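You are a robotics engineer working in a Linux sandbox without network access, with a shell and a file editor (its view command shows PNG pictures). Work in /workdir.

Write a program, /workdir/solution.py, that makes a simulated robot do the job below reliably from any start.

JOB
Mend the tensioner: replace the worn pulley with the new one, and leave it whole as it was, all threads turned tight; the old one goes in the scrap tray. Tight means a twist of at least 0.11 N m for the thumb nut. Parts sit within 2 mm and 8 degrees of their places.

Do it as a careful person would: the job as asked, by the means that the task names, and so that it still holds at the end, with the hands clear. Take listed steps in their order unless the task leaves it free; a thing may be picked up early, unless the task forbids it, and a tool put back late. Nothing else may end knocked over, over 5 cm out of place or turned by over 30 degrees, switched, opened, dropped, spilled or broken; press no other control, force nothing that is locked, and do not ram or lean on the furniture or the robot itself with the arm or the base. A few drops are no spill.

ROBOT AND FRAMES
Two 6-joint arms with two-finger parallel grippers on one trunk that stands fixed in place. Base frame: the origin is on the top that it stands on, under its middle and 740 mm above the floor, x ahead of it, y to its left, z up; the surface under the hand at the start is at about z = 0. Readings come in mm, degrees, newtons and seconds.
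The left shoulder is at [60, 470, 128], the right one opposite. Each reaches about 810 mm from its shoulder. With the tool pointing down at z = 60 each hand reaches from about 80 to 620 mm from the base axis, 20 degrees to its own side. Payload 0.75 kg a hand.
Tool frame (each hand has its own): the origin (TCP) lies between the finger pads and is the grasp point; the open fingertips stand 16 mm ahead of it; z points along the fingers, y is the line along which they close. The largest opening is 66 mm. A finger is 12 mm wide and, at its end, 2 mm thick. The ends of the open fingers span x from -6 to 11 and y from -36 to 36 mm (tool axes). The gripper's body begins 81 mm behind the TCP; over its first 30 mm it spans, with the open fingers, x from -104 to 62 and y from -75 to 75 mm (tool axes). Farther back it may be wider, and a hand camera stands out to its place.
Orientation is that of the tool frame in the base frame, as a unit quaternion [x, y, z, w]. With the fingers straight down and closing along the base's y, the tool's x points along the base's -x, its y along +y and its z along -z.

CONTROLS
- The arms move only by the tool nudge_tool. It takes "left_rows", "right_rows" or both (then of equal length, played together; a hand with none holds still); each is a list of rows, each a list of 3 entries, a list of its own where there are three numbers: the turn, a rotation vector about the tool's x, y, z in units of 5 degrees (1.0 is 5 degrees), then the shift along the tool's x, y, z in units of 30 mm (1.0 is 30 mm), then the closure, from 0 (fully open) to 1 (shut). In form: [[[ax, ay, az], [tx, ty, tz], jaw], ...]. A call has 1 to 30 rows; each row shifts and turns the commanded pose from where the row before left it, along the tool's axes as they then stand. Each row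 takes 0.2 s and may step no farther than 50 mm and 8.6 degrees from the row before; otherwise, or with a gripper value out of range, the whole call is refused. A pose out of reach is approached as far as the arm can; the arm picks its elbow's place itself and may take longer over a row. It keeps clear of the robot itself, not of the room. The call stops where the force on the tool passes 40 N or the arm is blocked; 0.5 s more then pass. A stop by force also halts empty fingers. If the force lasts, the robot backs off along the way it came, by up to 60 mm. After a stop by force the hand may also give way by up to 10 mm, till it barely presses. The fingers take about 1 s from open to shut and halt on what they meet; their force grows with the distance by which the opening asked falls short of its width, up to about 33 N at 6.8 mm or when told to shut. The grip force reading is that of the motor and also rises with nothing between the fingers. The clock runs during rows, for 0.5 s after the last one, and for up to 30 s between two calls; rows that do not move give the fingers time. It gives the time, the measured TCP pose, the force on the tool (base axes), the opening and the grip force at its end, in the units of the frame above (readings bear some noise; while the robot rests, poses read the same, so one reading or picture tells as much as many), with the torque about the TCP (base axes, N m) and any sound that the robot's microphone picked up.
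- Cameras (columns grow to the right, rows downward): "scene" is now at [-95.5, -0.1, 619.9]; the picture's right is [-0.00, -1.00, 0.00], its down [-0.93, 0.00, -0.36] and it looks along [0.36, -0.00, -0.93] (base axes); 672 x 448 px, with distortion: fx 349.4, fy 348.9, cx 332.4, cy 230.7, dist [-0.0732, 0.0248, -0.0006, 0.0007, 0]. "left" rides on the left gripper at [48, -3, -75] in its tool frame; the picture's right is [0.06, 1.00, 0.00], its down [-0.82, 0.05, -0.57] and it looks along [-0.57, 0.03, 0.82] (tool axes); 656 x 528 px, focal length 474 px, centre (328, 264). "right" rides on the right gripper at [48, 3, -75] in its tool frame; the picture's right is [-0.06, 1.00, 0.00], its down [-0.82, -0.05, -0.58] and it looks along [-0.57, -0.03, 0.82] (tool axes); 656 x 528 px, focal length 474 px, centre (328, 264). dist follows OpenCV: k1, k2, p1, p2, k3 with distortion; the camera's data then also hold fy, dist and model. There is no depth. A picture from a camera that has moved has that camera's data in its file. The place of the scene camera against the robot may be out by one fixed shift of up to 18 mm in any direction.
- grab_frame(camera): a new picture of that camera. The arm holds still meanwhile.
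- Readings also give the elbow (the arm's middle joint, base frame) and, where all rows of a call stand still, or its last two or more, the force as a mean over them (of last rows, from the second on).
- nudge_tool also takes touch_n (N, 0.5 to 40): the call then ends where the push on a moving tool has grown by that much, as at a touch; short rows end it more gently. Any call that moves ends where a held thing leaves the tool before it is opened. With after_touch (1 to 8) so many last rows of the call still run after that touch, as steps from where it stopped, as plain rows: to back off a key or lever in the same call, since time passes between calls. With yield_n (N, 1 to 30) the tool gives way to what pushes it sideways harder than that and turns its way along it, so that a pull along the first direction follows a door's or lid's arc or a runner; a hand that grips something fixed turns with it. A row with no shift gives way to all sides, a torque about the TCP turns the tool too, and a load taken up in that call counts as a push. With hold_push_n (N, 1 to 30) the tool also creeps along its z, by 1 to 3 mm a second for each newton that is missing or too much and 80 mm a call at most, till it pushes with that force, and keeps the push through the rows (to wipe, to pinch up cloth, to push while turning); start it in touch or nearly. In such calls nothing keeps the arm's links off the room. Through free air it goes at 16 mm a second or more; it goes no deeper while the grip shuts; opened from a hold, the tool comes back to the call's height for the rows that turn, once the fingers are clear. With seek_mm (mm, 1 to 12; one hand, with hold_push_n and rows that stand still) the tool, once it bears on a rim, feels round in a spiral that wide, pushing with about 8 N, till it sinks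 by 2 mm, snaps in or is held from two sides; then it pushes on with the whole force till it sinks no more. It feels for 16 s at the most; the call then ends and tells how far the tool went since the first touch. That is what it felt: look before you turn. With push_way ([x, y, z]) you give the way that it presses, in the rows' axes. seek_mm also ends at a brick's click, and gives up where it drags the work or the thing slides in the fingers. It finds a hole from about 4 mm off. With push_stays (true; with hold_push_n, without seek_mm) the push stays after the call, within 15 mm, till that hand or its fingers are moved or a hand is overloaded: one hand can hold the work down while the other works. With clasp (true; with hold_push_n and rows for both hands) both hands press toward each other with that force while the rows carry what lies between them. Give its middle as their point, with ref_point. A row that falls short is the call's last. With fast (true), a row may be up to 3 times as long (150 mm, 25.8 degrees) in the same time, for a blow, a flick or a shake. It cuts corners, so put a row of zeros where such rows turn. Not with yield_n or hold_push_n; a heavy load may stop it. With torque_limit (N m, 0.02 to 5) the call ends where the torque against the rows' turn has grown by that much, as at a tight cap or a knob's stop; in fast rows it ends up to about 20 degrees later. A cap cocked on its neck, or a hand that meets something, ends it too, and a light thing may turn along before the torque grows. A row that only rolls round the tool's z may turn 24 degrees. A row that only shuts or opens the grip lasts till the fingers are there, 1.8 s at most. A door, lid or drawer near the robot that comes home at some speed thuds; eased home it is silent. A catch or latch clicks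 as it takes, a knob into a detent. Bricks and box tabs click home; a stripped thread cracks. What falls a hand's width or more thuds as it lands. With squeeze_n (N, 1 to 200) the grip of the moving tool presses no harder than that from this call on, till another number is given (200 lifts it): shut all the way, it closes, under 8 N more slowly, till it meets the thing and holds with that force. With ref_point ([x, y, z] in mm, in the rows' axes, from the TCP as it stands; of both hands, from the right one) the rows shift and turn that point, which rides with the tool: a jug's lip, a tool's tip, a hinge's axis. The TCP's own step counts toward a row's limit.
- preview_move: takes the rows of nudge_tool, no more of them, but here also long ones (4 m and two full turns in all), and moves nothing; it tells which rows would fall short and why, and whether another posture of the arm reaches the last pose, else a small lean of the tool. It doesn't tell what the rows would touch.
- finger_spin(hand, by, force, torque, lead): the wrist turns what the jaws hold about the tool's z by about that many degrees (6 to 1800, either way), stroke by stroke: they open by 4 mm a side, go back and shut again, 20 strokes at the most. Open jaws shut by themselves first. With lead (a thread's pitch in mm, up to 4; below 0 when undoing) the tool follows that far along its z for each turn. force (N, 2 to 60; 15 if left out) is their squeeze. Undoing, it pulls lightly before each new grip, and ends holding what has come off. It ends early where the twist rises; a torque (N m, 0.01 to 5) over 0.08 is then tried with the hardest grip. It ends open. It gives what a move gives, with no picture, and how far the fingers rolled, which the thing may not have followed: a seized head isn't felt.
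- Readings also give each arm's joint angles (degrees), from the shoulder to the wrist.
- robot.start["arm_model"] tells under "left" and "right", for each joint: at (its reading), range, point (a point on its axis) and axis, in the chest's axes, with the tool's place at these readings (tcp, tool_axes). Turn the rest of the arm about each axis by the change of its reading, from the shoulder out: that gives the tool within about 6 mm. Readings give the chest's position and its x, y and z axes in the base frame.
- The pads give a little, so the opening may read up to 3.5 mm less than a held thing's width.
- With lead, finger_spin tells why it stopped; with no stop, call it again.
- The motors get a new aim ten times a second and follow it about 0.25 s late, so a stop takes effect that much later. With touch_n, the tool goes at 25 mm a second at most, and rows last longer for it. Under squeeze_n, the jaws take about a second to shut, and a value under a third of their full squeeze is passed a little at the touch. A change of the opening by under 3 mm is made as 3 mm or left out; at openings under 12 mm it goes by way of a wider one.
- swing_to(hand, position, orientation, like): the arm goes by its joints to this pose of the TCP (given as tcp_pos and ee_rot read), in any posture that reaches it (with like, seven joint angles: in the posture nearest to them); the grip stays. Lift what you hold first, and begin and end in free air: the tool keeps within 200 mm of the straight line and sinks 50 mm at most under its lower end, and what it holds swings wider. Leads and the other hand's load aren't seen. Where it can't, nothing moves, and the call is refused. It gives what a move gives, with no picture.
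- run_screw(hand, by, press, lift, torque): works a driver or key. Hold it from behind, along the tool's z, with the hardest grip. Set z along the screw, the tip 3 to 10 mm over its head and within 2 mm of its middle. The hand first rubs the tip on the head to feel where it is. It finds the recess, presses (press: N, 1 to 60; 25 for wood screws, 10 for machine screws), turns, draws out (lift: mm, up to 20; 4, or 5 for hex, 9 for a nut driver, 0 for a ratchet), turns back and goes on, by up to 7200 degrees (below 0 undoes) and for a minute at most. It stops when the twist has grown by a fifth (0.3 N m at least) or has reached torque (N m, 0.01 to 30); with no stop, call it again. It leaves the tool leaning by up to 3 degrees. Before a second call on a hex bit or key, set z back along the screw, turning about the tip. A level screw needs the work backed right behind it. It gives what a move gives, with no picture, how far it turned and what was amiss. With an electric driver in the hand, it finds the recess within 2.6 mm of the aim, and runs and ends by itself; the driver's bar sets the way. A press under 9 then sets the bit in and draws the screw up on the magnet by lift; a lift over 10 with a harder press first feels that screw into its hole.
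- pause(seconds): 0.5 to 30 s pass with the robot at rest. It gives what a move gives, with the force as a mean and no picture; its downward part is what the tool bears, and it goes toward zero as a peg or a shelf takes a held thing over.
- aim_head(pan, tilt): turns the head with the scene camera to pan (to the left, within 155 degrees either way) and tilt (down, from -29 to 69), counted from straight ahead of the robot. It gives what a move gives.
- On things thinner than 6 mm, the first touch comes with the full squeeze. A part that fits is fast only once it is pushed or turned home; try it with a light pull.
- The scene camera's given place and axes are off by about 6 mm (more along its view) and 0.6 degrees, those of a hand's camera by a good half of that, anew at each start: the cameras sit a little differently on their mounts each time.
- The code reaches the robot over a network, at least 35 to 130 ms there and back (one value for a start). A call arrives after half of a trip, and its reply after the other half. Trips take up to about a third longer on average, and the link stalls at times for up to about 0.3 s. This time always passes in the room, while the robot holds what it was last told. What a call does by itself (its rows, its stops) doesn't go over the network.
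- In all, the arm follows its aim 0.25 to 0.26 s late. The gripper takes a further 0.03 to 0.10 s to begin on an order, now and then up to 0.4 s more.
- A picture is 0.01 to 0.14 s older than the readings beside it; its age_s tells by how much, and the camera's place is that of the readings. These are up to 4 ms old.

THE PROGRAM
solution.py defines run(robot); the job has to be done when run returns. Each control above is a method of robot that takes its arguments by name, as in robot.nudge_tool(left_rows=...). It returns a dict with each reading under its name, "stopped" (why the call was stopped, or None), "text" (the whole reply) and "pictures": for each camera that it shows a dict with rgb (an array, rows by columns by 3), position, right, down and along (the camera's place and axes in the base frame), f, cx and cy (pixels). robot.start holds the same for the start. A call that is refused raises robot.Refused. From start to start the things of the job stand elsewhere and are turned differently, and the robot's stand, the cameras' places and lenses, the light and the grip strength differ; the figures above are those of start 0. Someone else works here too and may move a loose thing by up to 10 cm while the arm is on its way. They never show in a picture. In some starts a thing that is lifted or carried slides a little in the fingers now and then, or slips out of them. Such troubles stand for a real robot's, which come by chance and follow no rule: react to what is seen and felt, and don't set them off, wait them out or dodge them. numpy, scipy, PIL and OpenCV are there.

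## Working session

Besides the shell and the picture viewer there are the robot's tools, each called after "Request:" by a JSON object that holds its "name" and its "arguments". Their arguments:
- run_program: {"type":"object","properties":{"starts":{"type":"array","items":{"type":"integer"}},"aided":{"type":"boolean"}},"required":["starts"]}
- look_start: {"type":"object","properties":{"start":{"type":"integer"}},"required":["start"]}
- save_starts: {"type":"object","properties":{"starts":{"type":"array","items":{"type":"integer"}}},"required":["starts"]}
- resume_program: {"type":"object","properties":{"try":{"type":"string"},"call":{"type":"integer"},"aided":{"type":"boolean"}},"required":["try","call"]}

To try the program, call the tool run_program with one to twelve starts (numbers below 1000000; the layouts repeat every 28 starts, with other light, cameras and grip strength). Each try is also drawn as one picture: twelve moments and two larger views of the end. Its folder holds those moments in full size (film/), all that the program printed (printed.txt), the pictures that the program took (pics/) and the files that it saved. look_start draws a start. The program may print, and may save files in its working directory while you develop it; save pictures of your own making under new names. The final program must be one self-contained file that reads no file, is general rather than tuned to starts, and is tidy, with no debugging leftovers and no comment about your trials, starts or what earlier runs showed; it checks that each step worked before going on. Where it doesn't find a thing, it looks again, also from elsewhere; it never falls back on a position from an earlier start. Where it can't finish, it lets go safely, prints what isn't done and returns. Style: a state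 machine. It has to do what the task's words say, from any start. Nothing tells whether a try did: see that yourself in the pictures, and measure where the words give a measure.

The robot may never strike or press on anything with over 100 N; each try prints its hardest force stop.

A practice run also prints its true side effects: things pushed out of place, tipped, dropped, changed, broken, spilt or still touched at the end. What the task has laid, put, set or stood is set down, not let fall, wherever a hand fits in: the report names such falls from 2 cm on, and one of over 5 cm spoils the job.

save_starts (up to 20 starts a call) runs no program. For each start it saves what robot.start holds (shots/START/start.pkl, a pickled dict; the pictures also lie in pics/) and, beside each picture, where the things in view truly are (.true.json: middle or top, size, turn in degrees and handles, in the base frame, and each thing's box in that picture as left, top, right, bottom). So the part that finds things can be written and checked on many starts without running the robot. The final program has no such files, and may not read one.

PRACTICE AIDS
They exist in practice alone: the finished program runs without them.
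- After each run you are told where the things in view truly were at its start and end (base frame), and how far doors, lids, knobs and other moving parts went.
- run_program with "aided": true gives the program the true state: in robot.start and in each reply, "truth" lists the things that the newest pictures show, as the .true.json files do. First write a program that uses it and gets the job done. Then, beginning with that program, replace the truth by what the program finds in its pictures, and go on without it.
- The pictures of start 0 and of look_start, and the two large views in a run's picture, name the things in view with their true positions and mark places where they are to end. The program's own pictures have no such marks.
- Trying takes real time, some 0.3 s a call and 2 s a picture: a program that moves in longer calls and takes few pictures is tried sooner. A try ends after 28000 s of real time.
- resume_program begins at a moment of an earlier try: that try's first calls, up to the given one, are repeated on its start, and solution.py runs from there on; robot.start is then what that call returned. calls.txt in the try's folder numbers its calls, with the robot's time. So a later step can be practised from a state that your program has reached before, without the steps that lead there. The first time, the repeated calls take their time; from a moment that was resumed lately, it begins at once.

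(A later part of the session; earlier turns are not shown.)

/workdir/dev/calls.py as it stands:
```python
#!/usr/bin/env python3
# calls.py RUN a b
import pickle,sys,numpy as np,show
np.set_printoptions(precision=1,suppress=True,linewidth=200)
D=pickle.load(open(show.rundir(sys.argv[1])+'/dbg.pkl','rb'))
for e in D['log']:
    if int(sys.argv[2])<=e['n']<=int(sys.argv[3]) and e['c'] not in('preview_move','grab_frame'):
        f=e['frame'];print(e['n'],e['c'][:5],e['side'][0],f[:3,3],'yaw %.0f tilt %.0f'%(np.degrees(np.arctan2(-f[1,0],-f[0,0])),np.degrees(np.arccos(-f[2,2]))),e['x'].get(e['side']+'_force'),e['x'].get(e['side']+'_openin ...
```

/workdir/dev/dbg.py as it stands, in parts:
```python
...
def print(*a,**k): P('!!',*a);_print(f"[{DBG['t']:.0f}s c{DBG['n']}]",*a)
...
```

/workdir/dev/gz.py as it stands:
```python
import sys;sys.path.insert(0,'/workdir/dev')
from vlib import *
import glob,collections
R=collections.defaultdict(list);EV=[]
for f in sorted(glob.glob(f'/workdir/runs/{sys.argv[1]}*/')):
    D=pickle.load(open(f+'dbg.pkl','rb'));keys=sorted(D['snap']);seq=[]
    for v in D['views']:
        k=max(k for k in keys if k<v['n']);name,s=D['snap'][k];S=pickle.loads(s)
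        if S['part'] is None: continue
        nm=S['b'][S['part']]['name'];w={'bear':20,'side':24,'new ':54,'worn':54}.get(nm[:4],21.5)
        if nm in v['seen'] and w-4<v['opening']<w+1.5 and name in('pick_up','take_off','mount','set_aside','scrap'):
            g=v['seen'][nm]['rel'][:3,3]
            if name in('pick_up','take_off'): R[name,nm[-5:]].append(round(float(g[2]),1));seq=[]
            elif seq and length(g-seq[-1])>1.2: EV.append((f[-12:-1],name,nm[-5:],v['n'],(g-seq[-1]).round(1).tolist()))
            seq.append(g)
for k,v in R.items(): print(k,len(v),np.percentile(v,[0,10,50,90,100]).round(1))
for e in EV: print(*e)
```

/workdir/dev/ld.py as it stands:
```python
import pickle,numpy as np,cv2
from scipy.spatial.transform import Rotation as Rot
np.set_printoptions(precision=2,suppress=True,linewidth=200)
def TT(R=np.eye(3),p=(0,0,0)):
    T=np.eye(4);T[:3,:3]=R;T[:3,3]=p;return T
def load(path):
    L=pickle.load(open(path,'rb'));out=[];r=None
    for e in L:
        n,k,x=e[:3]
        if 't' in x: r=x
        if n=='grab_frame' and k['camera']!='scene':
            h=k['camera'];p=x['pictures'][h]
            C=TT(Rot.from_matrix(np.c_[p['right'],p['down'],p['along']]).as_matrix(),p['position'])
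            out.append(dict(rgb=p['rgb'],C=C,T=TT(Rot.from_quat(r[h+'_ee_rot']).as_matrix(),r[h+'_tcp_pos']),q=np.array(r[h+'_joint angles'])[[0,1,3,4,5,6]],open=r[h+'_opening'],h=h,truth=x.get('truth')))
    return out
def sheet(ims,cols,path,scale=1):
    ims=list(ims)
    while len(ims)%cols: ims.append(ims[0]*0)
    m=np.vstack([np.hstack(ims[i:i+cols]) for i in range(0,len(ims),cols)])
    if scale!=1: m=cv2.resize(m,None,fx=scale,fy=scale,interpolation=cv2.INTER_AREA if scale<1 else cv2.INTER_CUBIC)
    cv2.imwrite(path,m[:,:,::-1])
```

```bash
cd /workdir/dev; sed -n '180,192p' ../runs/028_start67/calls.txt | cut -c1-330; python3 calls.py 028_start67 176 190; cat > /tmp/t.py <<'EOF'
import sys;sys.path.insert(0,'/workdir/dev')
from vlib import *
import glob
np.set_printoptions(precision=0,suppress=True,linewidth=160)
n=0
for f in sorted(glob.glob('/workdir/runs/02[4-8]*/')):
    D=pickle.load(open(f+'dbg.pkl','rb'));keys=sorted(D['snap'])
    for e in D['log']:
        if e['c']=='preview_move':
            n+=1
            if not e['x'].get('every row is in reach',False) and len(e['x'])>1 or 0: print(f[-12:],e['n'],e['x'])
print(n)
EOF
python3 /tmp/t.py | head; grep -h -o -E "fall short.{0,160}" ../runs/*/calls.txt ../runs/*/printed.txt ../runs/*/log.txt 2>/dev/null | cut -c1-170 | sort | uniq -c | sort -rn | head -5
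```

```text
180 295.8 s nudge_tool
181 296.8 s nudge_tool
182 297.6 s nudge_tool
183 298.7 s nudge_tool
184 300.5 s nudge_tool
185 300.6 s grab_frame
186 301.5 s swing_to
187 301.6 s preview_move
188 302.5 s swing_to
189 304.5 s nudge_tool
190 305.3 s swing_to
191 305.4 s preview_move
192 306.2 s swing_to
176 nudge l [-55.5 149.8   8. ] yaw 164 tilt 2 [-0.4, -0.2, 4.1] 20.3 lead [-0.2 -0.4  0.6  0.1 -0.6 -0.9]
177 nudge l [-55.  150.9   4.9] yaw 164 tilt 2 [1.7, 4.8, -0.3] 20.3 lead [-0.  -0.2 -0.2  0.  -0.1 -0.2]
178 nudge l [-55.  151.1   4.6] yaw 164 tilt 2 [1.8, 5.2, 4.7] 20.3 lead [ 0.  -0.  -0.2  0.  -0.1 -0.3]
179 nudge l [-55.  150.9   4.6] yaw 164 tilt 2 [2.5, 9.2, 6.4] 20.3 lead [ 0.   0.   0.  -0.  -0.4 -0.1]
180 nudge l [-55.  150.9   4.6] yaw 164 tilt 2 [1.5, 3.5, 7.4] 20.3 lead [ 0.   0.3  0.  -0.  -0.4 -0.1]
181 nudge l [-55.1 150.7   4.6] yaw 164 tilt 2 [1.5, 2.9, 12.6] 20.3 lead [ 0.   0.5 -0.  -0.  -0.3 -0.3]
182 nudge l [-55.1 150.3   5. ] yaw 164 tilt 2 [1.9, 5.7, -0.5] 20.3 lead [-0.  -0.7  0.1  0.1 -0.4 -0.4]
183 nudge l [-55.4 150.1   5. ] yaw 164 tilt 2 [-0.2, 1.1, 1.4] 37.1 lead [-0.  -0.6  0.  -0.  -0.3 -0.2]
184 nudge l [-55.5 148.4  45. ] yaw 164 tilt 2 [-0.4, -0.5, -5.1] 37.1 lead [-0.  -2.2 -0.  -0.  -0.3 -0.3]
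186 swing l [-55.7 148.5  44.9] yaw 164 tilt 2 [0.3, 1.2, -1.0] 37.1 lead [-0.  -0.9 -0.3 -0.  -0.  -0.1]
188 swing l [-55.7 148.5  44.9] yaw 164 tilt 2 [-0.1, 1.6, -1.7] 37.1 lead [ 0.  -0.9 -0.3  0.  -0.1  0. ]
189 nudge l [-55.5 148.9  87.6] yaw 164 tilt 2 [-0.2, 0.0, -4.4] 40.2 lead [-0.1 -1.8 -0.7 -0.   0.1 -0.1]
190 swing l [-55.5 148.8  87.5] yaw 164 tilt 2 [-0.9, -2.5, 0.2] 40.2 lead [ 0.  -0.9 -0.3 -0.  -0.   0. ]
/024_start1/ 12 {'stopped': None, 'every row is in reach': '', 'truth': [{'name': 'tensioner arm', 'centre': [122.0, 33.0, 33.0], 'size': [170.0, 84.0, 66.0], 'yaw': -101.0, 'tilt': 0, 'foot_top_z': [0.0, 66.0]}, {'name': 'pulley', 'centre': [138.0, 226.0, 21.0], 'size': [54.0, 54.0, 8.0], 'yaw': -91.0, 'tilt': 0, 'foot_top_z': [17.0, 25.0]}, {'name': 'pulley', 'centre': [115.0, 0.0, 45.0], 'size': [54.0, 54.0, 8.0], 'yaw': -101.0, 'tilt': 0, 'foot_top_z': [41.0, 49.0]}, {'name': 'cage side plate', 'centre': [122.0, 33.0, 55.0], 'size': [92.0, 24.0, 4.0], 'yaw': -101.0, 'tilt': 0, 'foot_top_z': [53.0, 57.0]}, {'name': 'thumb nut', 'centre': [129.0, 67.0, 64.0], 'size': [22.0, 21.0, 13.0], 'yaw': -101.0, 'tilt': 0, 'foot_top_z': [57.0, 70.0]}, {'name': 'thumb nut', 'centre': [115.0, 0.0, 64.0], 'size': [22.0, 21.0, 13.0], 'yaw': -101.0, 'tilt': 0, 'foot_top_z': [57.0, 70.0]}, {'name': 'worn pulley', 'centre': [129.0, 67.0, 45.0], 'size': [54.0, 54.0, 8.0], 'yaw': -101.0, 'tilt': 0, 'foot_top_z': [41.0, 49.0]}, {'name': 'scrap tray', 'top': [155.0, -201.0, 4.0], 'size': [124.0, 94.0], 'yaw': -102.0}, {'name': 'orange t-shirt', 'centre': [304.0, -550.0, 30.0], 'corners': [[210.0, -455.0, 15.0], [293.0, -656.0, 13.0], [416.0, -586.0, 6.0], [304.0, -450.0, 9.0]], 'top_z': 88.0, 'own_corners': [[226.0, -529.0, 2.0], [292.0, -579.0, 5.0], [291.0, -636.0, 1.0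], [248.0, -461.0, 1.0]], 'lies_open': 0.18, 'neck': [402.0, -575.0, 9.0]}, {'name': 'spare part board', 'centre': [138.0, 226.0, 12.0], 'size': [110.0, 110.0, 23.0], 'yaw': -91.0, 'tilt': 0, 'foot_top_z': [0.0, 23.0]}, {'name': 'tensioner leaflet', 'centre': [390.0, -37.0, 133.0], 'size': [420.0, 193.0, 265.0], 'yaw': -98.0, 'tilt': 0, 'foot_top_z': [0.0, 265.0]}, {'name': 'scrap tray', 'centre': [155.0, -201.0, 13.0], 'size': [130.0, 100.0, 25.0], 'yaw': -102.0, 'tilt': 0, 'foot_top_z': [0.0, 25.0]}]}
/024_start1/ 15 {'stopped': None, 'every row is in reach': '', 'truth': [{'name': 'tensioner arm', 'centre': [122.0, 33.0, 33.0], 'size': [170.0, 84.0, 66.0], 'yaw': -101.0, 'tilt': 0, 'foot_top_z': [0.0, 66.0]}, {'name': 'pulley', 'centre': [138.0, 226.0, 21.0], 'size': [54.0, 54.0, 8.0], 'yaw': -91.0, 'tilt': 0, 'foot_top_z': [17.0, 25.0]}, {'name': 'pulley', 'centre': [115.0, 0.0, 45.0], 'size': [54.0, 54.0, 8.0], 'yaw': -101.0, 'tilt': 0, 'foot_top_z': [41.0, 49.0]}, {'name': 'cage side plate', 'centre': [122.0, 33.0, 55.0], 'size': [92.0, 24.0, 4.0], 'yaw': -101.0, 'tilt': 0, 'foot_top_z': [53.0, 57.0]}, {'name': 'thumb nut', 'centre': [129.0, 67.0, 64.0], 'size': [22.0, 21.0, 13.0], 'yaw': -101.0, 'tilt': 0, 'foot_top_z': [57.0, 70.0]}, {'name': 'thumb nut', 'centre': [115.0, 0.0, 64.0], 'size': [22.0, 21.0, 13.0], 'yaw': -101.0, 'tilt': 0, 'foot_top_z': [57.0, 70.0]}, {'name': 'worn pulley', 'centre': [129.0, 67.0, 45.0], 'size': [54.0, 54.0, 8.0], 'yaw': -101.0, 'tilt': 0, 'foot_top_z': [41.0, 49.0]}, {'name': 'scrap tray', 'top': [155.0, -201.0, 4.0], 'size': [124.0, 94.0], 'yaw': -102.0}, {'name': 'spare part board', 'centre': [138.0, 226.0, 12.0], 'size': [110.0, 110.0, 23.0], 'yaw': -91.0, 'tilt': 0, 'foot_top_z': [0.0, 23.0]}, {'name': 'orange t-shirt', 'centre':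 [304.0, -550.0, 30.0], 'corners': [[210.0, -455.0, 15.0], [293.0, -656.0, 13.0], [416.0, -586.0, 6.0], [304.0, -450.0, 9.0]], 'top_z': 88.0, 'own_corners': [[226.0, -529.0, 2.0], [292.0, -579.0, 5.0], [291.0, -636.0, 1.0], [248.0, -461.0, 1.0]], 'lies_open': 0.18, 'neck': [402.0, -575.0, 9.0]}, {'name': 'scrap tray', 'centre': [155.0, -201.0, 13.0], 'size': [130.0, 100.0, 25.0], 'yaw': -102.0, 'tilt': 0, 'foot_top_z': [0.0, 25.0]}, {'name': 'tensioner leaflet', 'centre': [390.0, -37.0, 133.0], 'size': [420.0, 193.0, 265.0], 'yaw': -98.0, 'tilt': 0, 'foot_top_z': [0.0, 265.0]}]}
/024_start1/ 77 {'stopped': None, 'every row is in reach': '', 'truth': [{'name': 'tensioner arm', 'centre': [122.0, 33.0, 33.0], 'size': [170.0, 84.0, 66.0], 'yaw': -101.0, 'tilt': 0, 'foot_top_z': [0.0, 66.0]}, {'name': 'pulley', 'centre': [138.0, 226.0, 21.0], 'size': [54.0, 54.0, 8.0], 'yaw': -91.0, 'tilt': 0, 'foot_top_z': [17.0, 25.0]}, {'name': 'pulley', 'centre': [115.0, 0.0, 45.0], 'size': [54.0, 54.0, 8.0], 'yaw': -101.0, 'tilt': 0, 'foot_top_z': [41.0, 49.0]}, {'name': 'cage side plate', 'centre': [122.0, 33.0, 55.0], 'size': [92.0, 24.0, 4.0], 'yaw': -101.0, 'tilt': 0, 'foot_top_z': [53.0, 57.0]}, {'name': 'thumb nut', 'centre': [129.0, 67.0, 64.0], 'size': [22.0, 21.0, 13.0], 'yaw': -101.0, 'tilt': 0, 'foot_top_z': [57.0, 70.0]}, {'name': 'thumb nut', 'centre': [115.0, 0.0, 70.0], 'size': [22.0, 21.0, 13.0], 'yaw': -155.0, 'tilt': 0, 'foot_top_z': [63.0, 76.0]}, {'name': 'worn pulley', 'centre': [129.0, 67.0, 45.0], 'size': [54.0, 54.0, 8.0], 'yaw': -101.0, 'tilt': 0, 'foot_top_z': [41.0, 49.0]}, {'name': 'scrap tray', 'top': [155.0, -201.0, 4.0], 'size': [124.0, 94.0], 'yaw': -102.0}, {'name': 'scrap tray', 'centre': [155.0, -201.0, 13.0], 'size': [130.0, 100.0, 25.0], 'yaw': -102.0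, 'tilt': 0, 'foot_top_z': [0.0, 25.0]}, {'name': 'orange t-shirt', 'centre': [304.0, -550.0, 30.0], 'corners': [[210.0, -455.0, 15.0], [293.0, -656.0, 13.0], [416.0, -586.0, 6.0], [304.0, -450.0, 9.0]], 'top_z': 88.0, 'own_corners': [[226.0, -529.0, 2.0], [292.0, -579.0, 5.0], [291.0, -636.0, 1.0], [248.0, -461.0, 1.0]], 'lies_open': 0.18, 'neck': [402.0, -575.0, 9.0]}, {'name': 'spare part board', 'centre': [138.0, 226.0, 12.0], 'size': [110.0, 110.0, 23.0], 'yaw': -91.0, 'tilt': 0, 'foot_top_z': [0.0, 23.0]}, {'name': 'tensioner leaflet', 'centre': [390.0, -37.0, 133.0], 'size': [420.0, 193.0, 265.0], 'yaw': -98.0, 'tilt': 0, 'foot_top_z': [0.0, 265.0]}]}
/024_start1/ 89 {'stopped': None, 'every row is in reach': '', 'truth': [{'name': 'tensioner arm', 'centre': [122.0, 33.0, 33.0], 'size': [170.0, 84.0, 66.0], 'yaw': -101.0, 'tilt': 0, 'foot_top_z': [0.0, 66.0]}, {'name': 'pulley', 'centre': [138.0, 226.0, 21.0], 'size': [54.0, 54.0, 8.0], 'yaw': -91.0, 'tilt': 0, 'foot_top_z': [17.0, 25.0]}, {'name': 'pulley', 'centre': [115.0, 0.0, 45.0], 'size': [54.0, 54.0, 8.0], 'yaw': -101.0, 'tilt': 0, 'foot_top_z': [41.0, 49.0]}, {'name': 'cage side plate', 'centre': [122.0, 33.0, 55.0], 'size': [92.0, 24.0, 4.0], 'yaw': -101.0, 'tilt': 0, 'foot_top_z': [53.0, 57.0]}, {'name': 'thumb nut', 'centre': [129.0, 67.0, 64.0], 'size': [22.0, 21.0, 13.0], 'yaw': -101.0, 'tilt': 0, 'foot_top_z': [57.0, 70.0]}, {'name': 'thumb nut', 'centre': [115.0, 3.0, 78.0], 'size': [22.0, 21.0, 13.0], 'yaw': -155.0, 'tilt': 1, 'foot_top_z': [71.0, 85.0]}, {'name': 'worn pulley', 'centre': [129.0, 67.0, 45.0], 'size': [54.0, 54.0, 8.0], 'yaw': -101.0, 'tilt': 0, 'foot_top_z': [41.0, 49.0]}, {'name': 'scrap tray', 'top': [155.0, -201.0, 4.0], 'size': [124.0, 94.0], 'yaw': -102.0}, {'name': 'scrap tray',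 'centre': [155.0, -201.0, 13.0], 'size': [130.0, 100.0, 25.0], 'yaw': -102.0, 'tilt': 0, 'foot_top_z': [0.0, 25.0]}, {'name': 'orange t-shirt', 'centre': [304.0, -550.0, 30.0], 'corners': [[210.0, -455.0, 15.0], [293.0, -656.0, 13.0], [416.0, -586.0, 6.0], [304.0, -450.0, 9.0]], 'top_z': 88.0, 'own_corners': [[226.0, -529.0, 2.0], [292.0, -579.0, 5.0], [291.0, -636.0, 1.0], [248.0, -461.0, 1.0]], 'lies_open': 0.18, 'neck': [402.0, -575.0, 9.0]}, {'name': 'spare part board', 'centre': [138.0, 226.0, 12.0], 'size': [110.0, 110.0, 23.0], 'yaw': -91.0, 'tilt': 0, 'foot_top_z': [0.0, 23.0]}, {'name': 'tensioner leaflet', 'centre': [390.0, -37.0, 133.0], 'size': [420.0, 193.0, 265.0], 'yaw': -98.0, 'tilt': 0, 'foot_top_z': [0.0, 265.0]}]}
/024_start1/ 155 {'stopped': None, 'every row is in reach': '', 'truth': [{'name': 'tensioner arm', 'centre': [122.0, 33.0, 33.0], 'size': [170.0, 84.0, 66.0], 'yaw': -101.0, 'tilt': 0, 'foot_top_z': [0.0, 66.0]}, {'name': 'pulley', 'centre': [138.0, 226.0, 21.0], 'size': [54.0, 54.0, 8.0], 'yaw': -91.0, 'tilt': 0, 'foot_top_z': [17.0, 25.0]}, {'name': 'pulley', 'centre': [115.0, 0.0, 45.0], 'size': [54.0, 54.0, 8.0], 'yaw': -101.0, 'tilt': 0, 'foot_top_z': [41.0, 49.0]}, {'name': 'cage side plate', 'centre': [122.0, 33.0, 55.0], 'size': [92.0, 24.0, 4.0], 'yaw': -101.0, 'tilt': 0, 'foot_top_z': [53.0, 57.0]}, {'name': 'thumb nut', 'centre': [129.0, 66.0, 70.0], 'size': [22.0, 21.0, 13.0], 'yaw': -166.0, 'tilt': 0, 'foot_top_z': [63.0, 76.0]}, {'name': 'thumb nut', 'centre': [213.0, -9.0, 7.0], 'size': [22.0, 21.0, 13.0], 'yaw': -140.0, 'tilt': 0, 'foot_top_z': [0.0, 13.0]}, {'name': 'worn pulley', 'centre': [129.0, 67.0, 45.0], 'size': [54.0, 54.0, 8.0], 'yaw': -101.0, 'tilt': 0, 'foot_top_z': [41.0, 49.0]}, {'name': 'scrap tray', 'top': [155.0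, -201.0, 4.0], 'size': [124.0, 94.0], 'yaw': -102.0}, {'name': 'spare part board', 'centre': [138.0, 226.0, 12.0], 'size': [110.0, 110.0, 23.0], 'yaw': -91.0, 'tilt': 0, 'foot_top_z': [0.0, 23.0]}, {'name': 'orange t-shirt', 'centre': [304.0, -550.0, 30.0], 'corners': [[210.0, -455.0, 15.0], [293.0, -656.0, 13.0], [416.0, -586.0, 6.0], [304.0, -450.0, 9.0]], 'top_z': 88.0, 'own_corners': [[226.0, -529.0, 2.0], [292.0, -579.0, 5.0], [291.0, -636.0, 1.0], [248.0, -461.0, 1.0]], 'lies_open': 0.18, 'neck': [402.0, -575.0, 9.0]}, {'name': 'tensioner leaflet', 'centre': [390.0, -37.0, 133.0], 'size': [420.0, 193.0, 265.0], 'yaw': -98.0, 'tilt': 0, 'foot_top_z': [0.0, 265.0]}, {'name': 'scrap tray', 'centre': [155.0, -201.0, 13.0], 'size': [130.0, 100.0, 25.0], 'yaw': -102.0, 'tilt': 0, 'foot_top_z': [0.0, 25.0]}]}
/024_start1/ 166 {'stopped': None, 'every row is in reach': '', 'truth': [{'name': 'tensioner arm', 'centre': [122.0, 33.0, 33.0], 'size': [170.0, 84.0, 66.0], 'yaw': -101.0, 'tilt': 0, 'foot_top_z': [0.0, 66.0]}, {'name': 'pulley', 'centre': [138.0, 226.0, 21.0], 'size': [54.0, 54.0, 8.0], 'yaw': -91.0, 'tilt': 0, 'foot_top_z': [17.0, 25.0]}, {'name': 'pulley', 'centre': [115.0, 0.0, 45.0], 'size': [54.0, 54.0, 8.0], 'yaw': -101.0, 'tilt': 0, 'foot_top_z': [41.0, 49.0]}, {'name': 'cage side plate', 'centre': [122.0, 33.0, 55.0], 'size': [92.0, 24.0, 4.0], 'yaw': -101.0, 'tilt': 0, 'foot_top_z': [53.0, 57.0]}, {'name': 'thumb nut', 'centre': [129.0, 67.0, 81.0], 'size': [22.0, 21.0, 13.0], 'yaw': -166.0, 'tilt': 1, 'foot_top_z': [74.0, 88.0]}, {'name': 'thumb nut', 'centre': [213.0, -9.0, 7.0], 'size': [22.0, 21.0, 13.0], 'yaw': -140.0, 'tilt': 0, 'foot_top_z': [0.0, 13.0]}, {'name': 'worn pulley', 'centre': [129.0, 67.0, 45.0], 'size': [54.0, 54.0, 8.0], 'yaw': -101.0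, 'tilt': 0, 'foot_top_z': [41.0, 49.0]}, {'name': 'scrap tray', 'top': [155.0, -201.0, 4.0], 'size': [124.0, 94.0], 'yaw': -102.0}, {'name': 'spare part board', 'centre': [138.0, 226.0, 12.0], 'size': [110.0, 110.0, 23.0], 'yaw': -91.0, 'tilt': 0, 'foot_top_z': [0.0, 23.0]}, {'name': 'orange t-shirt', 'centre': [304.0, -550.0, 30.0], 'corners': [[210.0, -455.0, 15.0], [293.0, -656.0, 13.0], [416.0, -586.0, 6.0], [304.0, -450.0, 9.0]], 'top_z': 88.0, 'own_corners': [[226.0, -529.0, 2.0], [292.0, -579.0, 5.0], [291.0, -636.0, 1.0], [248.0, -461.0, 1.0]], 'lies_open': 0.18, 'neck': [402.0, -575.0, 9.0]}, {'name': 'tensioner leaflet', 'centre': [390.0, -37.0, 133.0], 'size': [420.0, 193.0, 265.0], 'yaw': -98.0, 'tilt': 0, 'foot_top_z': [0.0, 265.0]}, {'name': 'scrap tray', 'centre': [155.0, -201.0, 13.0], 'size': [130.0, 100.0, 25.0], 'yaw': -102.0, 'tilt': 0, 'foot_top_z': [0.0, 25.0]}]}
/024_start1/ 179 {'stopped': None, 'every row is in reach': '', 'truth': [{'name': 'tensioner arm', 'centre': [122.0, 33.0, 33.0], 'size': [170.0, 84.0, 66.0], 'yaw': -101.0, 'tilt': 0, 'foot_top_z': [0.0, 66.0]}, {'name': 'pulley', 'centre': [138.0, 226.0, 21.0], 'size': [54.0, 54.0, 8.0], 'yaw': -91.0, 'tilt': 0, 'foot_top_z': [17.0, 25.0]}, {'name': 'pulley', 'centre': [115.0, 0.0, 45.0], 'size': [54.0, 54.0, 8.0], 'yaw': -101.0, 'tilt': 0, 'foot_top_z': [41.0, 49.0]}, {'name': 'cage side plate', 'centre': [122.0, 33.0, 55.0], 'size': [92.0, 24.0, 4.0], 'yaw': -101.0, 'tilt': 0, 'foot_top_z': [53.0, 57.0]}, {'name': 'thumb nut', 'centre': [228.0, 61.0, 7.0], 'size': [22.0, 21.0, 13.0], 'yaw': -161.0, 'tilt': 0, 'foot_top_z': [0.0, 13.0]}, {'name': 'thumb nut', 'centre': [213.0, -9.0, 7.0], 'size': [22.0, 21.0, 13.0], 'yaw': -140.0, 'tilt': 0, 'foot_top_z': [0.0, 13.0]}, {'name': 'worn pulley',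 'centre': [129.0, 67.0, 45.0], 'size': [54.0, 54.0, 8.0], 'yaw': -101.0, 'tilt': 0, 'foot_top_z': [41.0, 49.0]}, {'name': 'scrap tray', 'top': [155.0, -201.0, 4.0], 'size': [124.0, 94.0], 'yaw': -102.0}, {'name': 'tensioner leaflet', 'centre': [390.0, -37.0, 133.0], 'size': [420.0, 193.0, 265.0], 'yaw': -98.0, 'tilt': 0, 'foot_top_z': [0.0, 265.0]}, {'name': 'spare part board', 'centre': [138.0, 226.0, 12.0], 'size': [110.0, 110.0, 23.0], 'yaw': -91.0, 'tilt': 0, 'foot_top_z': [0.0, 23.0]}, {'name': 'orange t-shirt', 'centre': [304.0, -550.0, 30.0], 'corners': [[210.0, -455.0, 15.0], [293.0, -656.0, 13.0], [416.0, -586.0, 6.0], [304.0, -450.0, 9.0]], 'top_z': 88.0, 'own_corners': [[226.0, -529.0, 2.0], [292.0, -579.0, 5.0], [291.0, -636.0, 1.0], [248.0, -461.0, 1.0]], 'lies_open': 0.18, 'neck': [402.0, -575.0, 9.0]}, {'name': 'scrap tray', 'centre': [155.0, -201.0, 13.0], 'size': [130.0, 100.0, 25.0], 'yaw': -102.0, 'tilt': 0, 'foot_top_z': [0.0, 25.0]}]}
/024_start1/ 192 {'stopped': None, 'every row is in reach': '', 'truth': [{'name': 'tensioner arm', 'centre': [122.0, 33.0, 33.0], 'size': [170.0, 84.0, 66.0], 'yaw': -101.0, 'tilt': 0, 'foot_top_z': [0.0, 66.0]}, {'name': 'pulley', 'centre': [138.0, 226.0, 21.0], 'size': [54.0, 54.0, 8.0], 'yaw': -91.0, 'tilt': 0, 'foot_top_z': [17.0, 25.0]}, {'name': 'pulley', 'centre': [115.0, 0.0, 45.0], 'size': [54.0, 54.0, 8.0], 'yaw': -101.0, 'tilt': 0, 'foot_top_z': [41.0, 49.0]}, {'name': 'cage side plate', 'centre': [121.0, 33.0, 76.0], 'size': [92.0, 24.0, 4.0], 'yaw': -101.0, 'tilt': 0, 'foot_top_z': [74.0, 79.0]}, {'name': 'thumb nut', 'centre': [228.0, 61.0, 7.0], 'size': [22.0, 21.0, 13.0], 'yaw': -161.0, 'tilt': 0, 'foot_top_z': [0.0, 13.0]}, {'name': 'thumb nut', 'centre': [213.0, -9.0, 7.0], 'size': [22.0, 21.0, 13.0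], 'yaw': -140.0, 'tilt': 0, 'foot_top_z': [0.0, 13.0]}, {'name': 'worn pulley', 'centre': [129.0, 67.0, 45.0], 'size': [54.0, 54.0, 8.0], 'yaw': -101.0, 'tilt': 0, 'foot_top_z': [41.0, 49.0]}, {'name': 'scrap tray', 'top': [155.0, -201.0, 4.0], 'size': [124.0, 94.0], 'yaw': -102.0}, {'name': 'spare part board', 'centre': [138.0, 226.0, 12.0], 'size': [110.0, 110.0, 23.0], 'yaw': -91.0, 'tilt': 0, 'foot_top_z': [0.0, 23.0]}, {'name': 'orange t-shirt', 'centre': [304.0, -550.0, 30.0], 'corners': [[210.0, -455.0, 15.0], [293.0, -656.0, 13.0], [416.0, -586.0, 6.0], [304.0, -450.0, 9.0]], 'top_z': 88.0, 'own_corners': [[226.0, -529.0, 2.0], [292.0, -579.0, 5.0], [291.0, -636.0, 1.0], [248.0, -461.0, 1.0]], 'lies_open': 0.18, 'neck': [402.0, -575.0, 9.0]}, {'name': 'scrap tray', 'centre': [155.0, -201.0, 13.0], 'size': [130.0, 100.0, 25.0], 'yaw': -102.0, 'tilt': 0, 'foot_top_z': [0.0, 25.0]}, {'name': 'tensioner leaflet', 'centre': [390.0, -37.0, 133.0], 'size': [420.0, 193.0, 265.0], 'yaw': -98.0, 'tilt': 0, 'foot_top_z': [0.0, 265.0]}]}
/024_start1/ 206 {'stopped': None, 'every row is in reach': '', 'truth': [{'name': 'tensioner arm', 'centre': [122.0, 33.0, 33.0], 'size': [170.0, 84.0, 66.0], 'yaw': -101.0, 'tilt': 0, 'foot_top_z': [0.0, 66.0]}, {'name': 'pulley', 'centre': [138.0, 226.0, 21.0], 'size': [54.0, 54.0, 8.0], 'yaw': -91.0, 'tilt': 0, 'foot_top_z': [17.0, 25.0]}, {'name': 'pulley', 'centre': [115.0, 0.0, 45.0], 'size': [54.0, 54.0, 8.0], 'yaw': -101.0, 'tilt': 0, 'foot_top_z': [41.0, 49.0]}, {'name': 'cage side plate', 'centre': [18.0, 199.0, 2.0], 'size': [92.0, 24.0, 4.0], 'yaw': -98.0, 'tilt': 0, 'foot_top_z': [0.0, 4.0]}, {'name': 'thumb nut', 'centre': [228.0, 61.0, 7.0], 'size': [22.0, 21.0, 13.0], 'yaw': -161.0, 'tilt': 0, 'foot_top_z': [0.0, 13.0]}, {'name':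 'thumb nut', 'centre': [213.0, -9.0, 7.0], 'size': [22.0, 21.0, 13.0], 'yaw': -140.0, 'tilt': 0, 'foot_top_z': [0.0, 13.0]}, {'name': 'worn pulley', 'centre': [129.0, 67.0, 45.0], 'size': [54.0, 54.0, 8.0], 'yaw': -101.0, 'tilt': 0, 'foot_top_z': [41.0, 49.0]}, {'name': 'scrap tray', 'top': [155.0, -201.0, 4.0], 'size': [124.0, 94.0], 'yaw': -102.0}, {'name': 'spare part board', 'centre': [138.0, 226.0, 12.0], 'size': [110.0, 110.0, 23.0], 'yaw': -91.0, 'tilt': 0, 'foot_top_z': [0.0, 23.0]}, {'name': 'orange t-shirt', 'centre': [304.0, -550.0, 30.0], 'corners': [[210.0, -455.0, 15.0], [293.0, -656.0, 13.0], [416.0, -586.0, 6.0], [304.0, -450.0, 9.0]], 'top_z': 88.0, 'own_corners': [[226.0, -529.0, 2.0], [292.0, -579.0, 5.0], [291.0, -636.0, 1.0], [248.0, -461.0, 1.0]], 'lies_open': 0.18, 'neck': [402.0, -575.0, 9.0]}, {'name': 'scrap tray', 'centre': [155.0, -201.0, 13.0], 'size': [130.0, 100.0, 25.0], 'yaw': -102.0, 'tilt': 0, 'foot_top_z': [0.0, 25.0]}, {'name': 'tensioner leaflet', 'centre': [390.0, -37.0, 133.0], 'size': [420.0, 193.0, 265.0], 'yaw': -98.0, 'tilt': 0, 'foot_top_z': [0.0, 265.0]}]}
/024_start1/ 218 {'stopped': None, 'every row is in reach': '', 'truth': [{'name': 'tensioner arm', 'centre': [122.0, 33.0, 33.0], 'size': [170.0, 84.0, 66.0], 'yaw': -101.0, 'tilt': 0, 'foot_top_z': [0.0, 66.0]}, {'name': 'pulley', 'centre': [138.0, 226.0, 21.0], 'size': [54.0, 54.0, 8.0], 'yaw': -91.0, 'tilt': 0, 'foot_top_z': [17.0, 25.0]}, {'name': 'pulley', 'centre': [115.0, 0.0, 45.0], 'size': [54.0, 54.0, 8.0], 'yaw': -101.0, 'tilt': 0, 'foot_top_z': [41.0, 49.0]}, {'name': 'bearing cover', 'centre': [128.0, 67.0, 77.0], 'size': [20.0, 20.0, 4.0], 'yaw': -94.0, 'tilt': 1, 'foot_top_z': [75.0, 79.0]}, {'name': 'cage side plate', 'centre': [18.0, 199.0, 2.0], 'size':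 [92.0, 24.0, 4.0], 'yaw': -98.0, 'tilt': 0, 'foot_top_z': [0.0, 4.0]}, {'name': 'thumb nut', 'centre': [228.0, 61.0, 7.0], 'size': [22.0, 21.0, 13.0], 'yaw': -161.0, 'tilt': 0, 'foot_top_z': [0.0, 13.0]}, {'name': 'thumb nut', 'centre': [213.0, -9.0, 7.0], 'size': [22.0, 21.0, 13.0], 'yaw': -140.0, 'tilt': 0, 'foot_top_z': [0.0, 13.0]}, {'name': 'worn pulley', 'centre': [129.0, 67.0, 45.0], 'size': [54.0, 54.0, 8.0], 'yaw': -101.0, 'tilt': 0, 'foot_top_z': [41.0, 49.0]}, {'name': 'scrap tray', 'top': [155.0, -201.0, 4.0], 'size': [124.0, 94.0], 'yaw': -102.0}, {'name': 'spare part board', 'centre': [138.0, 226.0, 12.0], 'size': [110.0, 110.0, 23.0], 'yaw': -91.0, 'tilt': 0, 'foot_top_z': [0.0, 23.0]}, {'name': 'orange t-shirt', 'centre': [304.0, -550.0, 30.0], 'corners': [[210.0, -455.0, 15.0], [293.0, -656.0, 13.0], [416.0, -586.0, 6.0], [304.0, -450.0, 9.0]], 'top_z': 88.0, 'own_corners': [[226.0, -529.0, 2.0], [292.0, -579.0, 5.0], [291.0, -636.0, 1.0], [248.0, -461.0, 1.0]], 'lies_open': 0.18, 'neck': [402.0, -575.0, 9.0]}, {'name': 'tensioner leaflet', 'centre': [390.0, -37.0, 133.0], 'size': [420.0, 193.0, 265.0], 'yaw': -98.0, 'tilt': 0, 'foot_top_z': [0.0, 265.0]}, {'name': 'scrap tray', 'centre': [155.0, -201.0, 13.0], 'size': [130.0, 100.0, 25.0], 'yaw': -102.0, 'tilt': 0, 'foot_top_z': [0.0, 25.0]}]}
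      1 fall short: row 22, 23, 24, 25, 26 (row 22: the arm would meet the robot's body; short by 7.0 mm and 0.0 degrees; no clear posture reaches the last pose from here; it doe
      1 fall short: row 2 (row 2: the arm would meet the robot's body; short by 25.0 mm and 0.0 degrees; no clear posture reaches the last pose from here; it does with the tool t
      1 fall short: row 2 (row 2: the arm would meet the robot's body; short by 18.0 mm and 0.0 degrees; no clear posture reaches the last pose from here; it does with the tool t
      1 fall short: row 2 (row 2: the arm would meet the robot's body; short by 12.0 mm and 0.0 degrees; no clear posture reaches the last pose from here; it does with the tool t
      1 fall short: row 18, 19, 20, 21, 22, 23, 24, 25, 26 (row 18: the arm would meet the robot's body; short by 7.0 mm and 0.0 degrees; no clear posture reaches the last pose fTraceback (most recent call last):
  File "/tmp/t.py", line 11, in <module>
    if not e['x'].get('every row is in reach',False) and len(e['x'])>1 or 0: print(f[-12:],e['n'],e['x'])
                                                                             ~~~~~^^^^^^^^^^^^^^^^^^^^^^^
BrokenPipeError: [Errno 32] Broken pipe
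```

View /workdir/runs/028_start67/film.png

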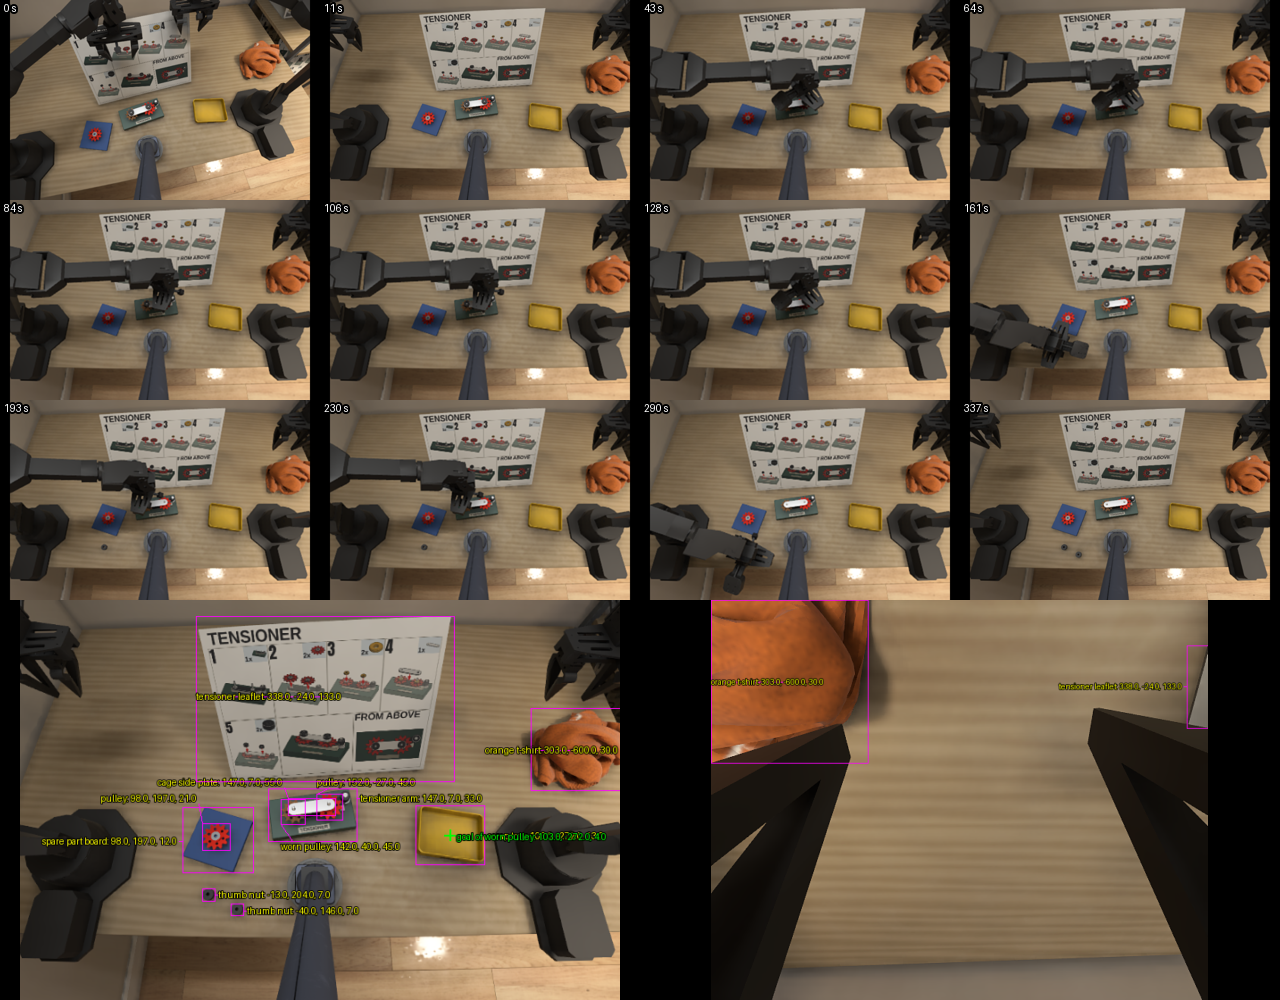

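```bash
cd /workdir/dev; F='s/(tensio|good p|new pu|bearin|other |side p|worn p):[0-9./]+ ?//g; s/sight \[[^]]*\]/sight/; s/ +/ /g'; for r in 60 63 70; do grep -B12 -m1 "too high" ../runs/028_start$r/log.txt | grep -v trim | sed -E "$F" | cut -c1-150 | tail -10; echo; done; grep -B4 -A9 -m1 "not in sight" ../runs/028_start61/log.txt | sed -E "$F" | cut -c1-130; for d in ../runs/028*; do echo -n "$(grep -m1 'locate side' $d/log.txt | sed -E 's/.*plate \[([^]]*)\].*/\1/' | awk '{print $3}') "; done; python3 gz.py '028*' | grep -v scrap | cut -c1-100
```

```text
[539s c389 p87] touch True 50.6->50.4 [-0.7 7.6 7.4]
[539s c390 p88] sight held [-0.47 -0.2 2.04 0.06 0.17 0.1 ] grip [ 2.37 0.08 -4.49] 1.0 F [-0.7 7.6 7.4]
[543s c393 p88] touch True 50.4->50.5 [-1.8 6.7 7.2]
[543s c394 p89] sight held [-0.29 -0.54 2.02 0.01 -0.02 0.08] grip [ 2.37 0.08 -4.5 ] 1.0 F [-1.8 6.7 7.2]
[546s c397 p89] touch True 50.4->50.4 [-1.4 2.8 7.7]
[546s c398 p90] sight held [-0.28 -0.59 2.03 0.01 -0.14 0.01] grip [ 2.38 0.08 -4.54] 1.0 F [-1.4 2.8 7.7]
[548s c400 p90] jaws (40,) 40.0 [0. 0.3 0. ]
[550s c402 p91] sight 
[550s c402 p91] gauge side plate True rise 2.46 yaw -0.0 [ 1. 98.]
[550s c402 p91] !! MOUNT: the side plate stands 2.5 mm too high

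[508s c384 p87] touch True 49.2->49.2 [-1.1 6.1 7.2]
[508s c385 p88] sight held [ 0.17 -0.74 1.75 -0.08 -0.04 -0.05] grip [ 2.4 0.07 -5.62] 1.2 F [-1.1 6.1 7.2]
[511s c388 p88] touch True 49.3->49.2 [-1.2 6.7 7.1]
[511s c389 p89] sight held [ 0.17 -0.74 1.76 -0.09 -0.07 -0.05] grip [ 2.41 0.07 -5.63] 1.3 F [-1.2 6.7 7.1]
[515s c392 p89] touch True 49.2->49.1 [-0.1 3.6 8.2]
[515s c393 p90] sight held [ 0.17 -0.74 1.75 -0.1 -0.08 -0.05] grip [ 2.4 0.07 -5.62] 1.3 F [-0.1 3.6 8.2]
[517s c395 p90] jaws (40,) 39.8 [-0.8 1.1 -0.8]
[519s c397 p91] sight 
[519s c397 p91] gauge side plate True rise 2.30 yaw 0.0 [ 1. 103.]
[519s c397 p91] !! MOUNT: the side plate stands 2.3 mm too high

[552s c390 p88] touch True 50.8->50.2 [-1.3 -4. 6.2]
[552s c391 p89] sight held [ 0.32 0.33 1.2 1.48 -0.28 -0.14] grip [ 2.83 -0.02 -4.17] 1.6 F [-1.3 -4. 6.2]
[556s c395 p89] touch True 50.7->50.0 [-0.6 -3.3 7.9]
[556s c396 p90] sight held [ 0.36 0.41 1.2 1.41 -0.38 -0.1 ] grip [ 2.7 -0.02 -4.24] 2.8 F [-0.6 -3.3 7.9]
[561s c400 p90] touch True 50.8->50.1 [-2.5 -7.5 6.7]
[561s c401 p91] sight held [ 0.43 0.69 1.16 1.07 -0.37 -0.07] grip [ 2.41 -0.01 -4.34] 3.9 F [-2.5 -7.5 6.7]
[563s c403 p91] jaws (40,) 39.9 [1.5 3.8 1.2]
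[565s c405 p92] sight 
[565s c405 p92] gauge side plate True rise 2.37 yaw -0.2 [ 0.98 102. ]
[565s c405 p92] !! MOUNT: the side plate stands 2.4 mm too high

[69s c39 p10] spin (-310.0,) {} None rolled -309.6 tq -0.00 open 20.3 [-1.6 -1.7 2.2]
[70s c40 p10] jaws (34,) 34.3 [1. 2.6 0.8]
[74s c42 p11] sight second:0.56/80
[74s c42 p11] gauge second thumb nut False rise 2.77 yaw -0.0 [ 0.26 80. ]
[74s c42 p11] !! UNSCREW: the second thumb nut is not in sight
[74s c42 p11] STATE recover second thumb nut right
[77s c44 p11] STATE search second thumb nut right
[86s c49 p12] sight first :0.86/80
[90s c52 p13] sight first :0.88/80
[90s c52 p13] gauge second thumb nut True rise 1.54 yaw -0.0 [ 0.86 80. ]
[90s c52 p13] gauge second thumb nut True rise 2.11 yaw 0.0 [ 0.84 80. ]
[91s c53 p13] STATE unscrew second thumb nut right
[102s c56 p14] sight second:0.77/81
[102s c56 p14] gauge second thumb nut True rise 2.46 yaw 0.0 [ 0.79 80. ]
12.64 12.8 -0.06 12.61 12.73 12.5 12.94 13.59  12.63 13. 13.24 ('take_off', 'b nut') 25 [2.  2.6 3.5 5.  5.2]
('take_off', 'plate') 15 [-7.4 -7.4 -5.1 -4.1 -3.6]
('take_off', 'cover') 11 [0.8 1.2 2.  2.5 3. ]
('take_off', 'ulley') 11 [-4.3 -3.7 -2.4 -1.2 -0.8]
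('pick_up', 'ulley') 11 [-1.8 -1.7 -1.2 -0.8 -0.7]
('pick_up', 'cover') 11 [0.6 0.7 1.6 1.8 1.9]
('pick_up', 'plate') 11 [-6.8 -6.  -5.1 -3.9  0.6]
('pick_up', 'b nut') 22 [2.4 3.1 3.6 4.5 5.2]
028_start59 mount cover 355 [0.7, -0.1, -1.0]
028_start59 mount b nut 419 [1.3, 0.0, 0.1]
028_start60 set_aside plate 203 [0.0, -0.0, 1.6]
028_start61 mount cover 358 [1.7, 0.0, -4.6]
028_start61 mount cover 362 [2.4, 0.2, -4.3]
028_start65 mount plate 363 [-0.1, 0.0, 2.0]
028_start70 set_aside plate 198 [-0.1, -0.0, 1.5]
```

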